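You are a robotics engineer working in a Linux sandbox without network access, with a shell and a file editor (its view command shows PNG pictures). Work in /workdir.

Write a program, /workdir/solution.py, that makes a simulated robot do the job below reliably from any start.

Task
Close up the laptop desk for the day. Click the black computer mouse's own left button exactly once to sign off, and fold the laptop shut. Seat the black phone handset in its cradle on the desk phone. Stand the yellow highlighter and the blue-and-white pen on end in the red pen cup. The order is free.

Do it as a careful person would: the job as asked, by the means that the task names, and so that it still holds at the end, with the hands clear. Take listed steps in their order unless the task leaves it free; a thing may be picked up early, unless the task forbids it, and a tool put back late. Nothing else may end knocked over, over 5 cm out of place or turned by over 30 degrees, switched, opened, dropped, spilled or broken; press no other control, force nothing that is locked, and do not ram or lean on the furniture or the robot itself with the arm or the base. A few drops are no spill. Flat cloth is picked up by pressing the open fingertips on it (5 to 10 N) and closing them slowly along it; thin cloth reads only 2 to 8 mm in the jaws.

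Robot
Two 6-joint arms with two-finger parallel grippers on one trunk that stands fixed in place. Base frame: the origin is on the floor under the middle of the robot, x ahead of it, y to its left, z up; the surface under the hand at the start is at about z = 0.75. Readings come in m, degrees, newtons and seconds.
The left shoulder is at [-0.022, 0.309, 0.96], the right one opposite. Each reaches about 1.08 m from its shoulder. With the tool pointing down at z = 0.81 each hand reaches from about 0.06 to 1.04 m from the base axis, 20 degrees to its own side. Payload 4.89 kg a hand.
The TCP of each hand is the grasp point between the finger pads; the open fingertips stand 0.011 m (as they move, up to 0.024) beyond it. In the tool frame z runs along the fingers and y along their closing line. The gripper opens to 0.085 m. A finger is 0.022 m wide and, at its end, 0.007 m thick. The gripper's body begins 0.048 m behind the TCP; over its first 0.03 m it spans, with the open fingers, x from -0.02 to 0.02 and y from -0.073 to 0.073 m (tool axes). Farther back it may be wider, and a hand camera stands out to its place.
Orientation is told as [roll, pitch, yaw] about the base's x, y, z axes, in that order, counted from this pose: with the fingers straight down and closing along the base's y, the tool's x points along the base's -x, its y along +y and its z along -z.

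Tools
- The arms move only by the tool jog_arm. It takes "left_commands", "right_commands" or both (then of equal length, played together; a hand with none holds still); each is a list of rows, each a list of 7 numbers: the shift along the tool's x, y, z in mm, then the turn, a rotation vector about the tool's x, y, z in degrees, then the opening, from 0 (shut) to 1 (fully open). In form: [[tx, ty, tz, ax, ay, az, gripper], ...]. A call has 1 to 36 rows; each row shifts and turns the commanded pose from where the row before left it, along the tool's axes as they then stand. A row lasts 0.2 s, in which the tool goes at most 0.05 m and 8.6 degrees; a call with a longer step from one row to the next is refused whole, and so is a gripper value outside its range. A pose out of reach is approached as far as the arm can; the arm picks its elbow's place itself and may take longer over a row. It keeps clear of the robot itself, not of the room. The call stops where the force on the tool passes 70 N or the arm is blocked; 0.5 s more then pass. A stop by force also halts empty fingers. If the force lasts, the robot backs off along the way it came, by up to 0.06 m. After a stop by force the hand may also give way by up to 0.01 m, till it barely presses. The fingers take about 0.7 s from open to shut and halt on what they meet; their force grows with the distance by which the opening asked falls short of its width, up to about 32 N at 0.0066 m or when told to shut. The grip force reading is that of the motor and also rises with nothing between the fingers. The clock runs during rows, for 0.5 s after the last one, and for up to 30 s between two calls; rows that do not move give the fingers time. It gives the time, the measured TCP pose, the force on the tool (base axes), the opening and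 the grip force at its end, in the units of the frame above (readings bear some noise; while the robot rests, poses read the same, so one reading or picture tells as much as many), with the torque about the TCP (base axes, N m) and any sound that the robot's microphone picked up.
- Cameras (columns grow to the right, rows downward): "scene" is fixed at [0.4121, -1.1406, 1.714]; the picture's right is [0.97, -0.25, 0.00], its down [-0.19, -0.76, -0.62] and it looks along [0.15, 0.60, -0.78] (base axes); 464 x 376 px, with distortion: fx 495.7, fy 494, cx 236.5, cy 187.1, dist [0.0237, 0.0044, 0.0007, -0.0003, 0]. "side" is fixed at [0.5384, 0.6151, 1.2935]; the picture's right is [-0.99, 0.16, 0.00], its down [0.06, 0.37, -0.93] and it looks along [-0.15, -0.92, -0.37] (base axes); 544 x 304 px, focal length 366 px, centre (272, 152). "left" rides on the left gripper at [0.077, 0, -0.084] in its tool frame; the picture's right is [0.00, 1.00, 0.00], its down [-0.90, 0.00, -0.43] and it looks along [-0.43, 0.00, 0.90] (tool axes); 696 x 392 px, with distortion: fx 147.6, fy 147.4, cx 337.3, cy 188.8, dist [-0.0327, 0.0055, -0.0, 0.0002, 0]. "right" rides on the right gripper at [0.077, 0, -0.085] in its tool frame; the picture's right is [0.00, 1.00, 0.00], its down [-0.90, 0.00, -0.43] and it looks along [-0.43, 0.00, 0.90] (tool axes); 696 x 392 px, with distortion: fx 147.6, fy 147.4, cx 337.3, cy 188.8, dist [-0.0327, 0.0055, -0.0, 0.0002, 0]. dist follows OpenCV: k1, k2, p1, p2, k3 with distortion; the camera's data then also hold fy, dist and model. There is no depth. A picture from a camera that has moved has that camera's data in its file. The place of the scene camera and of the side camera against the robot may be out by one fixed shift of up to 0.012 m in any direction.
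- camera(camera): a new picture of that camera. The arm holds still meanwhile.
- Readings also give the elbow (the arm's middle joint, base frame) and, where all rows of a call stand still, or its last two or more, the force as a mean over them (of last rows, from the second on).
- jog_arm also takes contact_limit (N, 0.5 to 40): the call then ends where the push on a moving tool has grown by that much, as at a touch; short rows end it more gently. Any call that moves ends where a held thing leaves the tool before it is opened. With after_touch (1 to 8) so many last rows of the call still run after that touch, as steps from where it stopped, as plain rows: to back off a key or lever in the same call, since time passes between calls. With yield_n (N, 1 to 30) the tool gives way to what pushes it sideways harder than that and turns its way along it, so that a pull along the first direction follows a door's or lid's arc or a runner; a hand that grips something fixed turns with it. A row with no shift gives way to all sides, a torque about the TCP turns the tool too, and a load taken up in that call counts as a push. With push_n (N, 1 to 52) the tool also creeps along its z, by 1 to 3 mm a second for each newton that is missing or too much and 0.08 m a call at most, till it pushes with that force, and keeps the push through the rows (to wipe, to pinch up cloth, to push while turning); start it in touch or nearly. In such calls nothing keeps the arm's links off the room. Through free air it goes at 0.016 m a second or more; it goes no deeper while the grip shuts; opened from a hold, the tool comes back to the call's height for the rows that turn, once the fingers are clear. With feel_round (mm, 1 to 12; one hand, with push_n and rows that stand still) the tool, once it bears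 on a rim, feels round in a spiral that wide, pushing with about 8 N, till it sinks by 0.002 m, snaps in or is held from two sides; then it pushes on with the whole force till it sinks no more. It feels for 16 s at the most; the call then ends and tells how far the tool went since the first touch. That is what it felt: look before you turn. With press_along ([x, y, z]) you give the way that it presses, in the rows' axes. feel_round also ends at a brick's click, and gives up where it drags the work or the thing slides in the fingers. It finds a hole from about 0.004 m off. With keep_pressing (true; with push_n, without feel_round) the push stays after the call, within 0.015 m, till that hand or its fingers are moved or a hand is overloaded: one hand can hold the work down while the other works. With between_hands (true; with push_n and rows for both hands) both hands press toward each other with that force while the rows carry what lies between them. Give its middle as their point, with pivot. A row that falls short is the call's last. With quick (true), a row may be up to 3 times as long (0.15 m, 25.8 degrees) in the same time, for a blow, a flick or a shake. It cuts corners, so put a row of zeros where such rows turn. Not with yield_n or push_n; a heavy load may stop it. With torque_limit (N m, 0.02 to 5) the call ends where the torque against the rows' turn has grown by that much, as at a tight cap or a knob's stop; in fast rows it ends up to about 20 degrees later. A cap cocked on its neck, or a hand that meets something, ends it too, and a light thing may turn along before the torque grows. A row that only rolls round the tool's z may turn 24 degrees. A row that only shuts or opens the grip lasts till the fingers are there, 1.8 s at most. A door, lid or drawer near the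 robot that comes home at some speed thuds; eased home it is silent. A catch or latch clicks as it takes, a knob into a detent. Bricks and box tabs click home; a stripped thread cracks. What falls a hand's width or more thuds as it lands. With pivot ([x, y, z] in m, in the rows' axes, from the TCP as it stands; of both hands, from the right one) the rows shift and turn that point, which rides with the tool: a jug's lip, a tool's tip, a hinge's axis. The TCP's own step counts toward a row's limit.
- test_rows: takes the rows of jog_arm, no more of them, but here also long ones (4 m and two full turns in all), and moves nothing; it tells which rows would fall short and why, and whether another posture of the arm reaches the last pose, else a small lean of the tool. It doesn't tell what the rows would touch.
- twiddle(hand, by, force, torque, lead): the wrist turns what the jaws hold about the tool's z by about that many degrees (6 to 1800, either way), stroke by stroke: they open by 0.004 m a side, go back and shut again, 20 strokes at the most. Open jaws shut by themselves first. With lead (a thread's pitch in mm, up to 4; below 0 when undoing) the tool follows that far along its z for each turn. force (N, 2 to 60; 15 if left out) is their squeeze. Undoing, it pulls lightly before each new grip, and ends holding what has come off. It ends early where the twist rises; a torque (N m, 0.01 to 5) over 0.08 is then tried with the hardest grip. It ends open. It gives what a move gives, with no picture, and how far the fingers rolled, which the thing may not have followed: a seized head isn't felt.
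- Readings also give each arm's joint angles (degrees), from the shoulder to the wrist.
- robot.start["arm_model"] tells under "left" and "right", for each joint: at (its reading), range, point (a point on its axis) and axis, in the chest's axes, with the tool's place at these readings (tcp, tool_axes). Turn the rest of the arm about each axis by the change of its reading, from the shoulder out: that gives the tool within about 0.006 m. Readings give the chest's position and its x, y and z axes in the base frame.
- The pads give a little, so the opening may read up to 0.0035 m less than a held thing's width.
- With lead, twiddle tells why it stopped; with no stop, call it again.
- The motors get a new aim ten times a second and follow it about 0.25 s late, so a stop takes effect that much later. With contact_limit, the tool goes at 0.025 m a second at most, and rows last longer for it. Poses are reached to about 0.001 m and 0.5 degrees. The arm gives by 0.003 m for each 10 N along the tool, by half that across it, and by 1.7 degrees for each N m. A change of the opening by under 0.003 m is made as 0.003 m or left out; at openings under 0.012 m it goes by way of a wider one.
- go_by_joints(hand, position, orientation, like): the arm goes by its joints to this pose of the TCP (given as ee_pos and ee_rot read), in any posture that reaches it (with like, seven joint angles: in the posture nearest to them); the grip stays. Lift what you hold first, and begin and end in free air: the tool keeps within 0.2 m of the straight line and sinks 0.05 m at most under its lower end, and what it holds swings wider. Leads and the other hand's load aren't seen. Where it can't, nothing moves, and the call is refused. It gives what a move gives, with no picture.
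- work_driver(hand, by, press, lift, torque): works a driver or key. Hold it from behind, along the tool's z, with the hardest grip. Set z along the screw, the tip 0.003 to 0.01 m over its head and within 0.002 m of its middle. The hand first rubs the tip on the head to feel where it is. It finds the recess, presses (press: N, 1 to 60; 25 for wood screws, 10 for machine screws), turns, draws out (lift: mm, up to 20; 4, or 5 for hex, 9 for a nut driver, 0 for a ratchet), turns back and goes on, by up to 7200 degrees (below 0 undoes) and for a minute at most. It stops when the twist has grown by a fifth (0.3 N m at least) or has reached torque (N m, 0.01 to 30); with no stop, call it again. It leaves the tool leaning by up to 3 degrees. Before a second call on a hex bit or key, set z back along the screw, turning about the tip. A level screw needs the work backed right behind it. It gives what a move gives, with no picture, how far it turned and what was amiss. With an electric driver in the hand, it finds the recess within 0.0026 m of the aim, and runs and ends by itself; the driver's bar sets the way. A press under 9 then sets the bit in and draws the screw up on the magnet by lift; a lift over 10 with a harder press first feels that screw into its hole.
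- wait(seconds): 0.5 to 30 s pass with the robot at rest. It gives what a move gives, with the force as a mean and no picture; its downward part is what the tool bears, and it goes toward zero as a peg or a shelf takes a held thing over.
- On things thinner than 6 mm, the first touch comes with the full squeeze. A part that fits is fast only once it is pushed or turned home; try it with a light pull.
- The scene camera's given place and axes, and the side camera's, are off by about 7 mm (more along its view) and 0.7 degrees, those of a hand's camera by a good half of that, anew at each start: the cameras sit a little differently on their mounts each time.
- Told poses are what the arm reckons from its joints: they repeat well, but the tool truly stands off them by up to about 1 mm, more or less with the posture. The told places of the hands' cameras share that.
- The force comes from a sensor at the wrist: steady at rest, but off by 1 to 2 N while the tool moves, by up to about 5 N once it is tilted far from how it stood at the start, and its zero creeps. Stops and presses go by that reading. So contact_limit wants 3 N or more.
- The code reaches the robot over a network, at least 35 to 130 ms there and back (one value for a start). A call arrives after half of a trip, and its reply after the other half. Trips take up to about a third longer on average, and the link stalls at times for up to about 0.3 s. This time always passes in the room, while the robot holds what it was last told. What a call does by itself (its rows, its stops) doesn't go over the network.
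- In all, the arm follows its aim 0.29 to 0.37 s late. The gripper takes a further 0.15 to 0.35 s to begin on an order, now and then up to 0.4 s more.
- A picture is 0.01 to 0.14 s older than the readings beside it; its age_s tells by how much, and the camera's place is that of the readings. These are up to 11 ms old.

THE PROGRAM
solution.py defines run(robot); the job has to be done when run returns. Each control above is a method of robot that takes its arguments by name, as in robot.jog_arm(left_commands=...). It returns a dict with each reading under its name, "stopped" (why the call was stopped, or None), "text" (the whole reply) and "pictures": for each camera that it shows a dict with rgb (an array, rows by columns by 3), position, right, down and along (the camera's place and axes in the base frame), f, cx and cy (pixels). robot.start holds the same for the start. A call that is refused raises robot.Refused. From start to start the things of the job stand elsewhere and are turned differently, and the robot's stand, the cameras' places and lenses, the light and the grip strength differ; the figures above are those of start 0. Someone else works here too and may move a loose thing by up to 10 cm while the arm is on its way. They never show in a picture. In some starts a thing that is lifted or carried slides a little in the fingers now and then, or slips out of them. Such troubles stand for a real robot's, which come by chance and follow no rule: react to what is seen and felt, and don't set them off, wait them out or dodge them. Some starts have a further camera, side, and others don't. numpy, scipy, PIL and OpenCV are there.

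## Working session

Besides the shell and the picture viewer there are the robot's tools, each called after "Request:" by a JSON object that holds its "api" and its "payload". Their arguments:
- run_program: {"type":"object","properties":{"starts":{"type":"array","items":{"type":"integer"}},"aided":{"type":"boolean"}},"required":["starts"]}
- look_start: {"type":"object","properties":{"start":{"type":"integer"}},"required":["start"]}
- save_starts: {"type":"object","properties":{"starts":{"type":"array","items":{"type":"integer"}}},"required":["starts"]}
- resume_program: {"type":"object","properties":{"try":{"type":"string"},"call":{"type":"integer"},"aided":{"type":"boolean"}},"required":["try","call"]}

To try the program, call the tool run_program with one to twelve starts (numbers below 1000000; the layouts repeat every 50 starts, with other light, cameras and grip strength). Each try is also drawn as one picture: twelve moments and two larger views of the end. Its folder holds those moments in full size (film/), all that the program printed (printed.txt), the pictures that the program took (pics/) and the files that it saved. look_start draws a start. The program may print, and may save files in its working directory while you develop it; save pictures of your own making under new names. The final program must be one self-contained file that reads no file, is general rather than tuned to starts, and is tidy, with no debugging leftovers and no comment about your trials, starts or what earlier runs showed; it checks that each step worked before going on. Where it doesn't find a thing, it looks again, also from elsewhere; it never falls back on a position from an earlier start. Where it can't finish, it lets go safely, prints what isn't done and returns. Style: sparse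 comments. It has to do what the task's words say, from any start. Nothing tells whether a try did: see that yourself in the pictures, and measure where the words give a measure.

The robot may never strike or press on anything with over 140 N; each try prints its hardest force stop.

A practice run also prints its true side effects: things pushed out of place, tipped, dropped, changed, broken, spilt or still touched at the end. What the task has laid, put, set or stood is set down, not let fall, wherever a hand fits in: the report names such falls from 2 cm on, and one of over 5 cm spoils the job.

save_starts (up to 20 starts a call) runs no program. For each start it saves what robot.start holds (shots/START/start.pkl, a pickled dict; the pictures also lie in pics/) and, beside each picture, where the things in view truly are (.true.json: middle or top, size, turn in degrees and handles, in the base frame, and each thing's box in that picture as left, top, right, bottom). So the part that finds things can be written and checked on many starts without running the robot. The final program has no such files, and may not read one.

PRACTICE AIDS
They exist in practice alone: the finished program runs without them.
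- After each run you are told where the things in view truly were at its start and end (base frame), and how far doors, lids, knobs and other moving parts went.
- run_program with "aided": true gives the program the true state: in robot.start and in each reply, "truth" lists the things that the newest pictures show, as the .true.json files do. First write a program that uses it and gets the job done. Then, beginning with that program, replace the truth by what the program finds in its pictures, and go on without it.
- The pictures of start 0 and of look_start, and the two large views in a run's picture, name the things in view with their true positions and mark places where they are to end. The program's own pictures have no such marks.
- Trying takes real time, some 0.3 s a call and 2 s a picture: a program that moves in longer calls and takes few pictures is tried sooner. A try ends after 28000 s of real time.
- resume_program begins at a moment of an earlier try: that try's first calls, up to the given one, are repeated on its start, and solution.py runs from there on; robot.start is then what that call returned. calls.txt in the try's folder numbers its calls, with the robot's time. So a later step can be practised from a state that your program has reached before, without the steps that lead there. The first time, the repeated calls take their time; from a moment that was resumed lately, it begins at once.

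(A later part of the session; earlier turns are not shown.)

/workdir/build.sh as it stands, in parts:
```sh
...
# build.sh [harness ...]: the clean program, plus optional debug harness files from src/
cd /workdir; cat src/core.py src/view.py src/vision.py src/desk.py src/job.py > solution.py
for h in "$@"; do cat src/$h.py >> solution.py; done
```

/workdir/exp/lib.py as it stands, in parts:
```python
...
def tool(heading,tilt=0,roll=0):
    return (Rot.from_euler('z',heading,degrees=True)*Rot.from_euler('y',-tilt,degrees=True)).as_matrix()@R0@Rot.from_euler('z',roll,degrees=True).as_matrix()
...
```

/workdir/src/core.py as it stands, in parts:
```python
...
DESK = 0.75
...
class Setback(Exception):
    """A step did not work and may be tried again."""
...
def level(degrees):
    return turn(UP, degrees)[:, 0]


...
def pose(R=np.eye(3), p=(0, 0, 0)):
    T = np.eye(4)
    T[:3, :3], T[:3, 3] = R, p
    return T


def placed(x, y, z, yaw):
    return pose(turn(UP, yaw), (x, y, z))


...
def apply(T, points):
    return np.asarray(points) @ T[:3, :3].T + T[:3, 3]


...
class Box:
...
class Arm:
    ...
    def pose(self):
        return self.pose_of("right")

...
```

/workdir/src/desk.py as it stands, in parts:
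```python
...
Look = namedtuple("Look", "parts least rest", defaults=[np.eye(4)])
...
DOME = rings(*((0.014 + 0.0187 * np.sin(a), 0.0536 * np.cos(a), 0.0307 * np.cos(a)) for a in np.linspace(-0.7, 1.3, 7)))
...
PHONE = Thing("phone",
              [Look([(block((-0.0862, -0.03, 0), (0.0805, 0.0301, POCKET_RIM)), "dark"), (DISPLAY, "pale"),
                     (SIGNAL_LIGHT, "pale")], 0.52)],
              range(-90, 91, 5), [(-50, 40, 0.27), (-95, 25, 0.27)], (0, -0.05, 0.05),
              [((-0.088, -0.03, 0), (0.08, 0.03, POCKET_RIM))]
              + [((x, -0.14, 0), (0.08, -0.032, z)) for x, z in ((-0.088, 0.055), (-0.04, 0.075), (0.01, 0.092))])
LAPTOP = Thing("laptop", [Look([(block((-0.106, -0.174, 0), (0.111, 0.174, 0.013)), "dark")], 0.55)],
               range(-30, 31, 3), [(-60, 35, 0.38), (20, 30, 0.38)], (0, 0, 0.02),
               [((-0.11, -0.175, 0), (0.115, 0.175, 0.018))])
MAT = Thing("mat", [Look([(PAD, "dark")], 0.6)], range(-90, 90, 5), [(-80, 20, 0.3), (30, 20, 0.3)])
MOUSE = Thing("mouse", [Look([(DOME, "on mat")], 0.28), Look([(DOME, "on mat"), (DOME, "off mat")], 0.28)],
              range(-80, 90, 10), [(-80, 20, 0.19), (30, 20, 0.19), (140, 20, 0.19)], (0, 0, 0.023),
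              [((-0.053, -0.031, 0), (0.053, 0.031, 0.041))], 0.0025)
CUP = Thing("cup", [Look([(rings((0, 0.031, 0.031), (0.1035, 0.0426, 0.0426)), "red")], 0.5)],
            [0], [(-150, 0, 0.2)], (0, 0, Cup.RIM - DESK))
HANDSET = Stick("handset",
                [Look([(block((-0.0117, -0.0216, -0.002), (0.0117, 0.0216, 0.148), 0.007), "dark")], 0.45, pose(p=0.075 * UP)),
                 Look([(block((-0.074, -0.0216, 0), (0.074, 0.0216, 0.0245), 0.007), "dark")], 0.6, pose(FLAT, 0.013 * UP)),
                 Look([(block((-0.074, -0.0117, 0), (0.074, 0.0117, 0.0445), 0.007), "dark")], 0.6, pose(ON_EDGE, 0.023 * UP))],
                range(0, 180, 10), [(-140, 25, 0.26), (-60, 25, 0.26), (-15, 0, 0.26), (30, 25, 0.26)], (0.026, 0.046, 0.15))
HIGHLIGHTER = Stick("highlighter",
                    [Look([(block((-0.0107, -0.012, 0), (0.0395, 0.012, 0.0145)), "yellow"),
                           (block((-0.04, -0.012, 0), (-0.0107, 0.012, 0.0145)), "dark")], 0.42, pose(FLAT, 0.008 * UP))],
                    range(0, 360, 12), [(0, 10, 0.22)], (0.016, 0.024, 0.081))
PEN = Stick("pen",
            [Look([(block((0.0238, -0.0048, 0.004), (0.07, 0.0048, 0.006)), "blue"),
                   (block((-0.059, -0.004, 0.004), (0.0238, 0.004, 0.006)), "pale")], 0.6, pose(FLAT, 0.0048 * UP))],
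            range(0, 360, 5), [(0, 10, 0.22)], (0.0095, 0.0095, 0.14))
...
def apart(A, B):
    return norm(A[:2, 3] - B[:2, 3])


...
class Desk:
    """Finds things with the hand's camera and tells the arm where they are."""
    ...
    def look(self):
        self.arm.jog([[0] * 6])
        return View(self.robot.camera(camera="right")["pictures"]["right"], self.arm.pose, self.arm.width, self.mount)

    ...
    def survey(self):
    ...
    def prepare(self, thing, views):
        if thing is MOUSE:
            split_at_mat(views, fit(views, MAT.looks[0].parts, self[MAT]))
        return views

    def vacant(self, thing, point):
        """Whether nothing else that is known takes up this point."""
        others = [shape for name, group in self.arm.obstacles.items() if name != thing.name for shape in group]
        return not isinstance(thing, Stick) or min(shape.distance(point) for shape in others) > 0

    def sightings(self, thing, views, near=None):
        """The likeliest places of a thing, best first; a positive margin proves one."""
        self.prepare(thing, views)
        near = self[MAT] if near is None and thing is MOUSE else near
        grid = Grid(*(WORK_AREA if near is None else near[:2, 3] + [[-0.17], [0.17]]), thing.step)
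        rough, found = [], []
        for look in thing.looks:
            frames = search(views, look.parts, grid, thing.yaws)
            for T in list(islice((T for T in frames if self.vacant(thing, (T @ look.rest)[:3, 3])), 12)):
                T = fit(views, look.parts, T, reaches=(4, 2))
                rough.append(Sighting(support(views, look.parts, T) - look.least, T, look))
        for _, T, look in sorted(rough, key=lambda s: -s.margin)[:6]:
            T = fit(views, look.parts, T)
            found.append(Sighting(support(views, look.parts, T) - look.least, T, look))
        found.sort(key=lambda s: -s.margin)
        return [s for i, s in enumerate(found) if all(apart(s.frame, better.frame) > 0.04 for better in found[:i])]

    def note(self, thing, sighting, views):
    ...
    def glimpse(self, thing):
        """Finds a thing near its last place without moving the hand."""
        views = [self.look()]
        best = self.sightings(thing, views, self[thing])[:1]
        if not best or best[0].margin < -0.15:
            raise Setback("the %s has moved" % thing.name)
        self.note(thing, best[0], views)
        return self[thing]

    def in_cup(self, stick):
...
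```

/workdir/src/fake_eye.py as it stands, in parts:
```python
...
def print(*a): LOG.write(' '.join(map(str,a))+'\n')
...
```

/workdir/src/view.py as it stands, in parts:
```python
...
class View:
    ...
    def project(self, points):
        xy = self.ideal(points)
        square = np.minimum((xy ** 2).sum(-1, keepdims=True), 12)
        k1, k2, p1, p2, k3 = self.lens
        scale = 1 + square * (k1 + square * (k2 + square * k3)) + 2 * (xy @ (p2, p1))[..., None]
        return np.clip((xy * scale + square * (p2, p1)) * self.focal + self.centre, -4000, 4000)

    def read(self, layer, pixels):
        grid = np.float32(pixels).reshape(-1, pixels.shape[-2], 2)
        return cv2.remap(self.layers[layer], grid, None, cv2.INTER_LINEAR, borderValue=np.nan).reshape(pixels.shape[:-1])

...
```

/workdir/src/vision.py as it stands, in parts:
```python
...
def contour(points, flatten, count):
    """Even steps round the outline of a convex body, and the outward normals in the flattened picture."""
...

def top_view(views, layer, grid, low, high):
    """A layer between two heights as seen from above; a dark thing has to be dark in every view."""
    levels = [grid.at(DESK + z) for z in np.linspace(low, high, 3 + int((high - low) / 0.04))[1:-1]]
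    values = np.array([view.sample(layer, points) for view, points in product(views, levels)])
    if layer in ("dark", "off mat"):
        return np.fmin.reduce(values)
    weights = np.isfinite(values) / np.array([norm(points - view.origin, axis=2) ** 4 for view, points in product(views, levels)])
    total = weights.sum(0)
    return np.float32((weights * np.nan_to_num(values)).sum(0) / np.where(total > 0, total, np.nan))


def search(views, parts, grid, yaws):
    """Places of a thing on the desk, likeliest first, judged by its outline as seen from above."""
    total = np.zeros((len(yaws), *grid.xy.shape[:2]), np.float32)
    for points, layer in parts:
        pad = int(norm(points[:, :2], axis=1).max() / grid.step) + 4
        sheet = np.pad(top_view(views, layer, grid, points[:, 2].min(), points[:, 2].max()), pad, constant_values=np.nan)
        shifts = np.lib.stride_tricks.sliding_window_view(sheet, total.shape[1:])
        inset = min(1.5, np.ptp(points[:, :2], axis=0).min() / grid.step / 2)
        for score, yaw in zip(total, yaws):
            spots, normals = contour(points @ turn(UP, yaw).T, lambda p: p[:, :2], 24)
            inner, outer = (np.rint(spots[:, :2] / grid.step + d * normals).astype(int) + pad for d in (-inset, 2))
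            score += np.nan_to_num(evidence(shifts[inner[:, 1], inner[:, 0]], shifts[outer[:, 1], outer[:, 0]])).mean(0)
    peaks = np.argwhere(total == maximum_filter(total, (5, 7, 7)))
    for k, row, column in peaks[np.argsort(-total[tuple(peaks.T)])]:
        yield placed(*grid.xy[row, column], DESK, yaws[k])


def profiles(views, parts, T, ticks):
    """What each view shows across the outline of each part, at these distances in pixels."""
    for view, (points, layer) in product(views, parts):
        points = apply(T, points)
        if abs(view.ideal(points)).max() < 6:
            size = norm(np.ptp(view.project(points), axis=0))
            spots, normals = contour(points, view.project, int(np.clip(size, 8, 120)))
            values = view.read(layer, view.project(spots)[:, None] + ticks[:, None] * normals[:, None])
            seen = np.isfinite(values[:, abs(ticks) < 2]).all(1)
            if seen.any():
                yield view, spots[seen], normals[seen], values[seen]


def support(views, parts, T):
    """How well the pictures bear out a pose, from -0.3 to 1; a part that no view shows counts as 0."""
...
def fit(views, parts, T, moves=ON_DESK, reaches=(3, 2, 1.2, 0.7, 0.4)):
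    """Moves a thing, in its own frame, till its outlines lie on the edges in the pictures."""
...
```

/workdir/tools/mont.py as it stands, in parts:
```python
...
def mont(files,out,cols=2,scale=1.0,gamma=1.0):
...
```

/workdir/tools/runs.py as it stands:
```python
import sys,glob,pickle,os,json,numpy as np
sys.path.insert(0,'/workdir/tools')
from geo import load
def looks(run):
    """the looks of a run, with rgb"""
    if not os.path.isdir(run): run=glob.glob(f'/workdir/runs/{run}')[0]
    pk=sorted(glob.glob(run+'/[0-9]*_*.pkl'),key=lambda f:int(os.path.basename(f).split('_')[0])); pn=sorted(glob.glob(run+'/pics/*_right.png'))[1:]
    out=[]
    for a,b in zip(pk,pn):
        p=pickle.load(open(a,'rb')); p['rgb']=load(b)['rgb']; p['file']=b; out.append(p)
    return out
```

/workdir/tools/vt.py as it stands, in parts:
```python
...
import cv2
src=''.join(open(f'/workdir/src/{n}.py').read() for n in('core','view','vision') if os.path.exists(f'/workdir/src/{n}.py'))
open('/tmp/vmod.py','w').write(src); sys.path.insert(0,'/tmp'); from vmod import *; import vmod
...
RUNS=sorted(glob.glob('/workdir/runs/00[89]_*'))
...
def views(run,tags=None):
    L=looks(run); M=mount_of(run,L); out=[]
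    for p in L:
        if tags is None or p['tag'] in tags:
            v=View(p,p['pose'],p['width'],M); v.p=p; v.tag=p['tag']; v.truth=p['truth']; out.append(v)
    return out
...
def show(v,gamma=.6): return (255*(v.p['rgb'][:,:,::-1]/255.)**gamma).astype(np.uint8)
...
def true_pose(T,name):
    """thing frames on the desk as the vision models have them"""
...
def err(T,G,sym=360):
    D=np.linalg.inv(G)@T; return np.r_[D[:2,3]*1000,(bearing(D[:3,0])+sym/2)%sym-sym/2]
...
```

```bash
cd /workdir && sed -i "s/for n in('core','view','vision')/for n in('core','view','vision','desk')/" tools/vt.py && cat > tools/dtest.py <<'E'
import sys; sys.path.insert(0,'/workdir/tools')
from vt import *
class A: 
    def __init__(s): s.obstacles={"stand": [Box(pose(), (-0.3, -0.65, 0), (0.2, 0.65, 0.8))],"desk":[Box(pose(), (-1, -2, 0), (2, 2, DESK))]}
SYM={'cup':1,'mouse':180,'handset':180,'mat':180}
for run in RUNS:
    V=views(run,('survey',))[:6]; d=Desk(None,A()); d.tour=lambda:V; t=time.time()
    M=V[0].mount; vmod.find_mount=lambda v:M
    d.survey(); out=run[-7:]+' %.0fs lid %s'%(time.time()-t,d.lid_angle)
    for th in (PHONE,LAPTOP,MAT,MOUSE,CUP,HANDSET,HIGHLIGHTER,PEN):
        if th in d.seen:
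            s=d.seen[th]; out+=' | %s %.2f %s'%(th.name[:3],s.margin,err(s.frame,true_pose(V[-1].truth,th.name),SYM.get(th.name,360)).round(0).astype(int).tolist())
        else: out+=' | %s NONE'%th.name
    print(out); out='      '
    for th,tag in ((MOUSE,'mouse hover'),(HANDSET,'handset hover'),(HIGHLIGHTER,'highlighter hover'),(PEN,'pen hover')):
        for v in views(run,(tag,))[:1]:
            T=true_pose(v.truth,th.name); d.prepare(th,[v]); now=fit([v],th.looks[0].parts,T)
            T2=T@placed(.02,.02,0,0); n2=fit([v],th.looks[0].parts,T2)
            out+=' | %s %.2f %.0fmm (moved %.2f %.0f)'%(tag[:3],support([v],th.looks[0].parts,now),1000*apart(now,T),support([v],th.looks[0].parts,n2),1000*apart(n2,T2))
    for v in views(run,('cup over',))[:2]:
        s=d.sightings(CUP,[v],d[CUP])[0]; out+=' | cup %.2f %s'%(s.margin,err(s.frame,true_pose(v.truth,'cup'),1)[:2])
    print(out,flush=True)
E
python3 tools/dtest.py
```

```text
_start0 11s lid 75 | pho 0.17 [-2, 2, 0] | lap 0.28 [0, 0, 0] | mat 0.29 [3, 2, 0] | mou 0.20 [1, -1, 0] | cup 0.49 [1, 1, 0] | han 0.35 [1, -1, 0] | hig 0.39 [1, 0, 0] | pen 0.34 [1, -1, 0]
       | mou 0.37 0mm (moved 0.09 7) | han 0.78 1mm (moved -0.06 16)
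_start1 9s lid 75 | pho 0.26 [1, -1, 0] | lap 0.35 [3, 0, 0] | mat 0.29 [1, 1, 0] | mou 0.18 [-1, -2, -6] | cup 0.48 [1, -1, 0] | han 0.21 [-3, 5, 7] | hig 0.36 [1, 0, -1] | pen 0.30 [1, -1, 0]
       | mou 0.51 1mm (moved 0.03 9) | han 0.82 1mm (moved 0.18 7) | hig 0.54 1mm (moved -0.27 14) | pen 0.92 1mm (moved -0.07 12) | cup 0.27 [1.7 1.5] | cup -0.50 [-45.3 -94.7]
_start2 9s lid 75 | pho 0.27 [1, -2, 1] | lap 0.23 [2, 0, 0] | mat 0.18 [2, -1, 0] | mou 0.40 [1, -2, -3] | cup 0.45 [2, 0, 0] | han 0.22 [0, -2, 0] | hig 0.46 [1, 1, 1] | pen 0.20 [0, -2, 0]
       | mou 0.56 1mm (moved 0.04 7) | han 0.68 1mm (moved -0.29 6) | hig 0.65 2mm (moved -0.28 12) | pen 0.91 2mm (moved -0.07 11) | cup 0.24 [1.  1.3] | cup -0.50 [ 81.1 -85.1]
start11 10s lid 76 | pho 0.17 [6, -3, 0] | lap 0.33 [0, -1, 0] | mat 0.34 [1, 0, 0] | mou 0.33 [-1, -2, -3] | cup 0.47 [1, 0, 0] | han 0.47 [1, 0, -1] | hig 0.38 [-1, -1, 0] | pen 0.35 [0, -1, -1]
       | mou 0.32 0mm (moved 0.10 8) | han 0.85 1mm (moved 0.03 7) | hig 0.61 1mm (moved -0.27 4) | pen 0.93 1mm (moved -0.05 18) | cup 0.18 [1.2 0.7] | cup 0.35 [0.8 0.2]
start12 11s lid 75 | pho 0.20 [4, -1, 1] | lap 0.38 [3, -1, 0] | mat 0.23 [-1, -1, 0] | mou 0.14 [-3, -4, -6] | cup 0.48 [1, 0, 0] | han 0.31 [1, 1, 7] | hig 0.27 [1, -2, 1] | pen 0.12 [0, 1, -2]
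       | mou 0.55 2mm (moved 0.12 6) | han 0.65 1mm (moved 0.21 12) | hig 0.59 3mm (moved -0.27 6) | pen 0.92 2mm (moved -0.04 6) | cup 0.30 [-0.5 -2. ] | cup 0.37 [2.1 0.6]
start13 10s lid 76 | pho 0.26 [-2, -2, 0] | lap 0.29 [-2, 1, 0] | mat 0.30 [0, 2, 0] | mou 0.20 [54, -27, 67] | cup 0.49 [-1, 1, 0] | han 0.14 [1, 1, 2] | hig 0.49 [-3, 0, 1] | pen -0.03 [3, 1, 0]
       | mou 0.69 1mm (moved 0.16 5) | han 0.83 2mm (moved -0.29 4) | hig 0.69 0mm (moved -0.18 8) | pen 0.93 1mm (moved -0.04 9) | cup 0.27 [-1.5  0.4] | cup 0.39 [-0.1 -0.6]
_start3 9s lid 75 | pho 0.29 [0, -2, 0] | lap 0.30 [0, -1, 0] | mat 0.26 [2, -1, 0] | mou 0.20 [56, -26, 71] | cup 0.49 [2, -1, 0] | han 0.36 [0, 1, -2] | hig 0.46 [0, 0, 0] | pen 0.10 [0, -1, -1]
       | mou 0.63 1mm (moved 0.18 4) | han 0.71 2mm (moved -0.10 10) | hig 0.66 1mm (moved -0.27 13) | pen 0.92 0mm (moved -0.08 12) | cup 0.30 [1.7 0.1] | cup 0.35 [ 0.4 -0.8]
_start4 9s lid 75 | pho 0.27 [-4, -3, 1] | lap 0.14 [0, 0, 0] | mat 0.26 [0, -1, 0] | mou 0.29 [-1, -1, -4] | cup 0.49 [1, -1, 0] | han -0.00 [380, -147, 79] | hig 0.43 [-2, 0, 1] | pen 0.23 [0, 0, -1]
       | mou 0.48 0mm (moved 0.12 4) | han 0.91 1mm (moved -0.29 17) | hig 0.67 1mm (moved -0.23 14) | pen 0.92 1mm (moved -0.07 6) | cup 0.30 [-0.5  0.6] | cup 0.38 [ 0.8 -2. ]
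_start5 10s lid 75 | pho 0.21 [-5, 1, 0] | lap 0.36 [0, 2, 0] | mat 0.17 [2, 1, 1] | mou 0.37 [0, -1, -2] | cup 0.44 [0, 0, 0] | han 0.27 [-1, 0, 0] | hig 0.49 [-1, 0, 1] | pen 0.29 [1, -1, 1]
       | mou 0.64 1mm (moved 0.09 7) | han 0.73 0mm (moved 0.05 9) | hig 0.64 1mm (moved -0.27 3) | pen 0.92 1mm (moved -0.04 12) | cup 0.19 [ 0.5 -0.1] | cup 0.37 [0.5 1.8]
_start6 11s lid 75 | pho 0.18 [0, -1, 0] | lap 0.23 [0, 0, 0] | mat 0.32 [1, 2, 0] | mou 0.31 [0, 0, -2] | cup 0.49 [0, 1, 0] | han -0.04 [102, -256, 37] | hig 0.33 [-1, 1, 0] | pen 0.19 [1, 0, 0]
       | mou 0.30 1mm (moved 0.02 2) | han 0.54 2mm (moved 0.09 2) | hig 0.62 1mm (moved -0.27 4) | pen 0.93 0mm (moved -0.07 6) | cup 0.25 [-0.4  1.1] | cup 0.45 [-0.1  0.7]
_start7 13s lid 75 | pho 0.26 [-4, -1, 0] | lap 0.38 [-1, 0, 0] | mat 0.24 [-1, 1, 1] | mou 0.10 [-3, -11, 15] | cup 0.47 [0, 0, 0] | han 0.33 [1, 0, 4] | hig 0.37 [-1, 0, 0] | pen 0.31 [2, 1, 0]
       | mou 0.57 2mm (moved 0.00 11) | han 0.78 2mm (moved 0.09 5) | hig 0.52 0mm (moved -0.27 9) | pen 0.93 1mm (moved -0.05 8) | cup 0.27 [-0.8  1.7] | cup 0.41 [-1.2 -1.2]
_start8 10s lid 75 | pho 0.11 [-5, 1, 1] | lap 0.29 [0, 1, 0] | mat 0.21 [1, 2, 0] | mou 0.20 [1, 0, -1] | cup 0.48 [1, 1, 0] | han 0.13 [2, 0, 1] | hig 0.26 [-1, 2, -3] | pen 0.31 [3, 0, 0]
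       | mou 0.54 1mm (moved 0.10 0) | han 0.85 1mm (moved -0.21 4) | hig 0.45 1mm (moved 0.10 5) | pen 0.93 2mm (moved -0.06 7) | cup 0.27 [1.1 2. ] | cup -0.50 [ 102.5 -109.3]
_start9 12s lid 75 | pho 0.29 [1, -2, 1] | lap 0.25 [0, 0, 0] | mat 0.23 [1, 0, 1] | mou 0.34 [-1, -2, -3] | cup 0.47 [-1, -1, 0] | han 0.28 [0, 0, 2] | hig 0.49 [-2, -1, 1] | pen 0.31 [0, 1, 0]
       | mou 0.64 0mm (moved 0.16 6) | han 0.88 1mm (moved -0.08 16) | hig 0.66 1mm (moved -0.23 9) | pen 0.92 1mm (moved -0.07 6) | cup 0.26 [-0.8  0.4] | cup 0.36 [-0.5 -0.9]
```

```bash
cd /workdir && python3 - <<'E'
import sys; sys.path.insert(0,'/workdir/tools')
from vt import *
ims=[]
for r in ('008_start1','009_start8','009_start3'):
    for v in views('/workdir/runs/'+r,('cup over',))[:2]:
        im=show(v); T=true_pose(v.truth,'cup')
        for q in v.project(contour(apply(T,CUP.looks[0].parts[0][0]),v.project,60)[0]): cv2.circle(im,tuple(q.astype(int)),1,(0,255,0),-1)
        im[~np.isfinite(v.layers['log'])]//=2; ims.append(im); print(r,v.tool[:3,2],v.origin)
mont(ims,'v/m.png',2)
E
```

```text
008_start1 [-0.  -0.3 -1. ] [ 0.3 -0.2  1. ]
008_start1 [-0.1  0.8 -0.6] [ 0.4 -0.4  1. ]
009_start8 [-0.  -0.3 -1. ] [ 0.4 -0.2  1. ]
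009_start8 [-0.1  0.7 -0.7] [ 0.4 -0.4  1. ]
009_start3 [ 0.2 -0.2 -1. ] [ 0.3 -0.1  1. ]
009_start3 [-0.3  0.5 -0.8] [ 0.4 -0.3  1. ]
```

View /workdir/v/m.png

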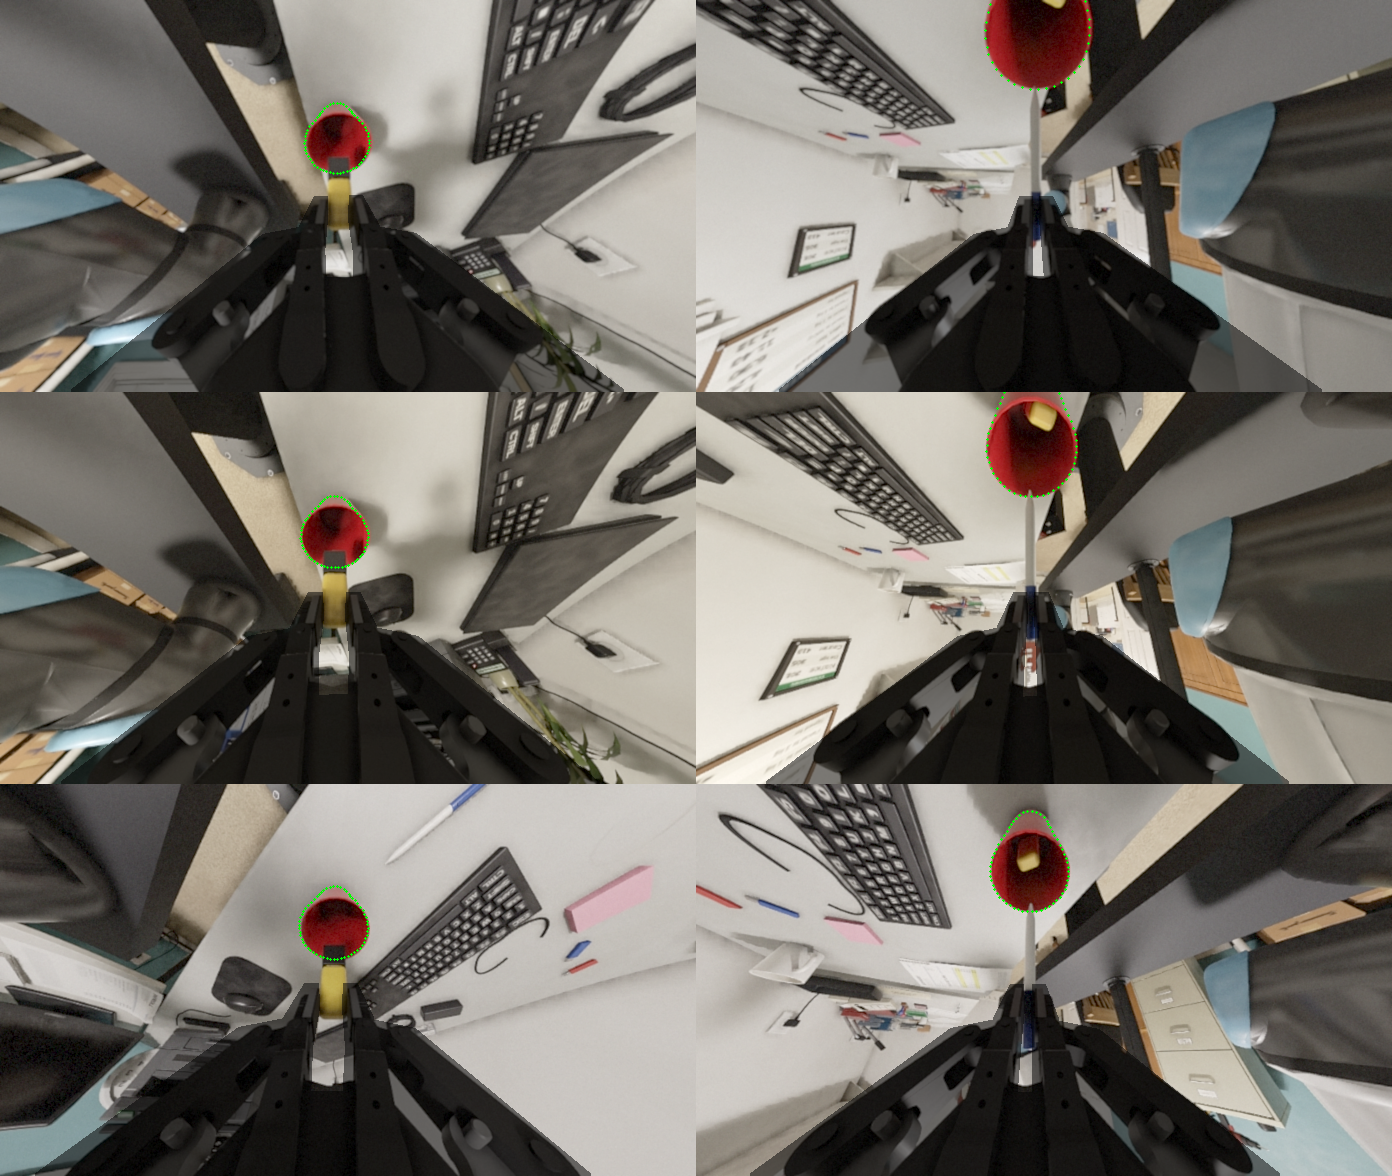

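```bash
cd /workdir && python3 - <<'E'
s=open('src/vision.py').read()
s=s.replace('''    for points, layer in parts:
        pad =''','''    for points, layer in each_layer(parts):
        pad =''')
s=s.replace('''    for view, (points, layer) in product(views, parts):''','''    for view, (points, layer) in product(views, each_layer(parts)):''')
s=s.replace('''def top_view(''','''def each_layer(parts):
    """A part is a convex body and the layers that it shows in."""
    return [(points, layer) for points, *layers in parts for layer in layers]


def top_view(''')
open('src/vision.py','w').write(s)
s=open('src/desk.py').read()
s=s.replace('''[Look([(DOME, "on mat")], 0.28), Look([(DOME, "on mat"), (DOME, "off mat")], 0.28)]''','''[Look([(DOME, "on mat", "off mat")], 0.28)]''')
s=s.replace('''            frames = search(views, look.parts, grid, thing.yaws)
            for T in list(islice((T for T in frames if self.vacant(thing, (T @ look.rest)[:3, 3])), 12)):
''','''            frames = (T for T in search(views, look.parts, grid, thing.yaws) if self.vacant(thing, (T @ look.rest)[:3, 3]))
            last = [self.seen[thing].frame] if thing in self.seen and self.seen[thing].look is look else []
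            for T in last + list(islice(frames, 12)):
''')
s=s.replace('''        if not best or best[0].margin < -0.15:
            raise Setback("the %s has moved" % thing.name)
        self.note(thing, best[0], views)
        return self[thing]
''','''        if best[0].margin > 0:
            self.note(thing, best[0], views)
        elif support(views, self.seen[thing].look.parts, self.seen[thing].frame) < 0:
            raise Setback("the %s has moved" % thing.name)
        return self[thing]
''')
open('src/desk.py','w').write(s)
E
cat > tools/dtest2.py <<'E'
import sys; sys.path.insert(0,'/workdir/tools')
from vt import *
class A: 
    def __init__(s): s.obstacles={"stand": [Box(pose(), (-0.3, -0.65, 0), (0.2, 0.65, 0.8))],"desk":[Box(pose(), (-1, -2, 0), (2, 2, DESK))]}
SYM={'cup':1,'mouse':180,'handset':180,'mat':180}
for run in RUNS:
    V=views(run,('survey',))[:6]; d=Desk(None,A()); d.tour=lambda:V; t=time.time()
    M=V[0].mount; vmod.find_mount=lambda v:M
    d.survey(); s=d.seen[MOUSE]; out=run[-7:]+' survey mouse %.2f %s'%(s.margin,err(s.frame,true_pose(V[-1].truth,'mouse'),180))
    for th,tag,n in ((MOUSE,'mouse',3),(HANDSET,'handset',3),(PHONE,'phone',1)):
        V=views(run,(tag,))[:n]; tr=true_pose(V[-1].truth,th.name); S=d.sightings(th,V,tr); s=S[0]
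        out+=' | %s %.2f/%.2f %s'%(tag[:3],s.margin,S[1].margin if len(S)>1 else -9,err(s.frame,tr,SYM.get(th.name,360)))
    for th,tag in ((MOUSE,'mouse hover'),):
        for v in views(run,(tag,))[:1]:
            T=true_pose(v.truth,th.name); d.prepare(th,[v]); now=fit([v],th.looks[0].parts,T)
            mv=[support([v],th.looks[0].parts,n2) for T2 in [T@placed(*(.025*level(a)),0) for a in range(0,360,60)] for n2 in [fit([v],th.looks[0].parts,T2)] if apart(n2,T2)<.008]
            out+=' | hov %.2f %.0fmm (moved %.2f)'%(support([v],th.looks[0].parts,now),1000*apart(now,T),max(mv,default=-1))
    for v in views(run,('cup over',))[1:2]:
        s=d.sightings(CUP,[v],d[CUP])[0]; out+=' | cup %.2f %s'%(s.margin,err(s.frame,true_pose(v.truth,'cup'),1)[:2])
    print(out,flush=True)
E
python3 tools/dtest2.py
```

```text
_start0 survey mouse 0.22 [ 1.7 -1.1  1.4] | mou 0.05/-0.11 [ 0.4 -0.5 -0.7] | han 0.32/-0.23 [ 0.2 -0.7 -0.5] | pho 0.18/-0.30 [0.1 2.  0. ] | hov 0.37 0mm (moved 0.22)
_start1 survey mouse 0.18 [-1.4 -1.9 -5.7] | mou 0.34/-0.07 [ 0.7 -1.1 -0.7] | han 0.27/-0.22 [-0.5  0.7 -0.2] | pho 0.28/-0.23 [-1.2  1.2  0.7] | hov 0.51 1mm (moved 0.19) | cup 0.45 [ 0.1 -3.2]
_start2 survey mouse 0.39 [-0.  -2.3 -3.3] | mou 0.36/0.00 [ 1.  -1.   0.4] | han 0.22/-0.16 [-0.5 -1.5 -0.4] | pho 0.24/-0.25 [-1.5  1.5  0.2] | hov 0.56 1mm (moved 0.33) | cup 0.42 [ 0.2 -0.8]
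start11 survey mouse 0.33 [-0.6 -1.5 -3.3] | mou 0.16/-0.13 [-0.1  0.  -1.1] | han 0.43/-0.15 [-0.1 -0.2 -0.8] | pho 0.20/-0.34 [-0.8 -0.2  0.2] | hov 0.32 0mm (moved 0.20) | cup 0.36 [0.9 0.3]
start12 survey mouse 0.14 [-3.3 -3.8 -6.5] | mou 0.09/-0.11 [-0.1 -0.4  0. ] | han 0.26/-0.13 [ 2.3 -0.2  0.2] | pho 0.26/-0.32 [-1.4 -0.9  0.8] | hov 0.55 2mm (moved 0.18) | cup 0.37 [2.1 0.6]
start13 survey mouse 0.20 [-1.4  0.7 -1.2] | mou 0.31/-9.00 [-0.4  0.9 -0.1] | han 0.36/-0.20 [-0.5  1.4 -1.5] | pho 0.21/-0.13 [-3.2  0.3  0.5] | hov 0.69 1mm (moved 0.13) | cup 0.39 [-0.1 -0.8]
_start3 survey mouse 0.12 [ 0.2 -1.4 -1.9] | mou 0.34/0.03 [ 0.5 -0.7 -0.3] | han 0.40/-0.11 [ 0.3  0.8 -3.9] | pho 0.25/-0.21 [-0.2  0.3  0.2] | hov 0.63 1mm (moved 0.26) | cup 0.35 [ 0.4 -0.8]
_start4 survey mouse 0.29 [-1.4 -1.  -3.8] | mou 0.34/-0.02 [ 0.2 -0.4 -0.4] | han 0.17/-0.06 [-0.  -0.7 -5. ] | pho 0.23/-0.18 [-2.9 -0.6  0.9] | hov 0.48 0mm (moved 0.24) | cup 0.38 [ 0.9 -2.2]
_start5 survey mouse 0.37 [ 0.5 -1.3 -2.1] | mou 0.37/0.00 [ 1.6 -0.3 -0.4] | han 0.30/-0.27 [-0.9 -0.9 -1.8] | pho 0.23/-0.29 [-2.5  1.6  0.6] | hov 0.64 1mm (moved 0.27) | cup 0.37 [0.5 1.8]
_start6 survey mouse 0.31 [ 0.2  0.3 -1.6] | mou 0.25/-0.08 [ 0.6  1.1 -0.9] | han 0.06/-0.14 [-0.2  1.3  2.5] | pho 0.18/-0.31 [-1.9  1.5  0.7] | hov 0.30 1mm (moved 0.19) | cup 0.45 [0.  0.6]
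_start7 survey mouse 0.10 [ -2.9 -11.4  14.7] | mou 0.36/-0.01 [-0.3  1.  -0.3] | han 0.23/-0.31 [ 1.2  0.3 -1.2] | pho 0.31/-0.24 [-4.  -0.3  0.9] | hov 0.57 2mm (moved 0.20) | cup 0.41 [-1.2 -0.9]
_start8 survey mouse 0.20 [ 1.5 -0.  -1.1] | mou 0.39/-0.04 [ 0.9 -0.  -0.1] | han 0.23/-0.14 [0.5 0.6 0.3] | pho 0.30/-0.23 [-1.8  0.3  0.7] | hov 0.54 1mm (moved 0.28) | cup 0.45 [ 0.6 -0.5]
_start9 survey mouse 0.34 [-1.4 -2.5 -2.8] | mou 0.43/-9.00 [-0.1 -0.5 -0.1] | han 0.49/-0.16 [-0.6 -0.2 -3.1] | pho 0.24/-0.23 [-0.9  0.7  0.6] | hov 0.64 0mm (moved 0.14) | cup 0.37 [-0.5 -1.2]
```

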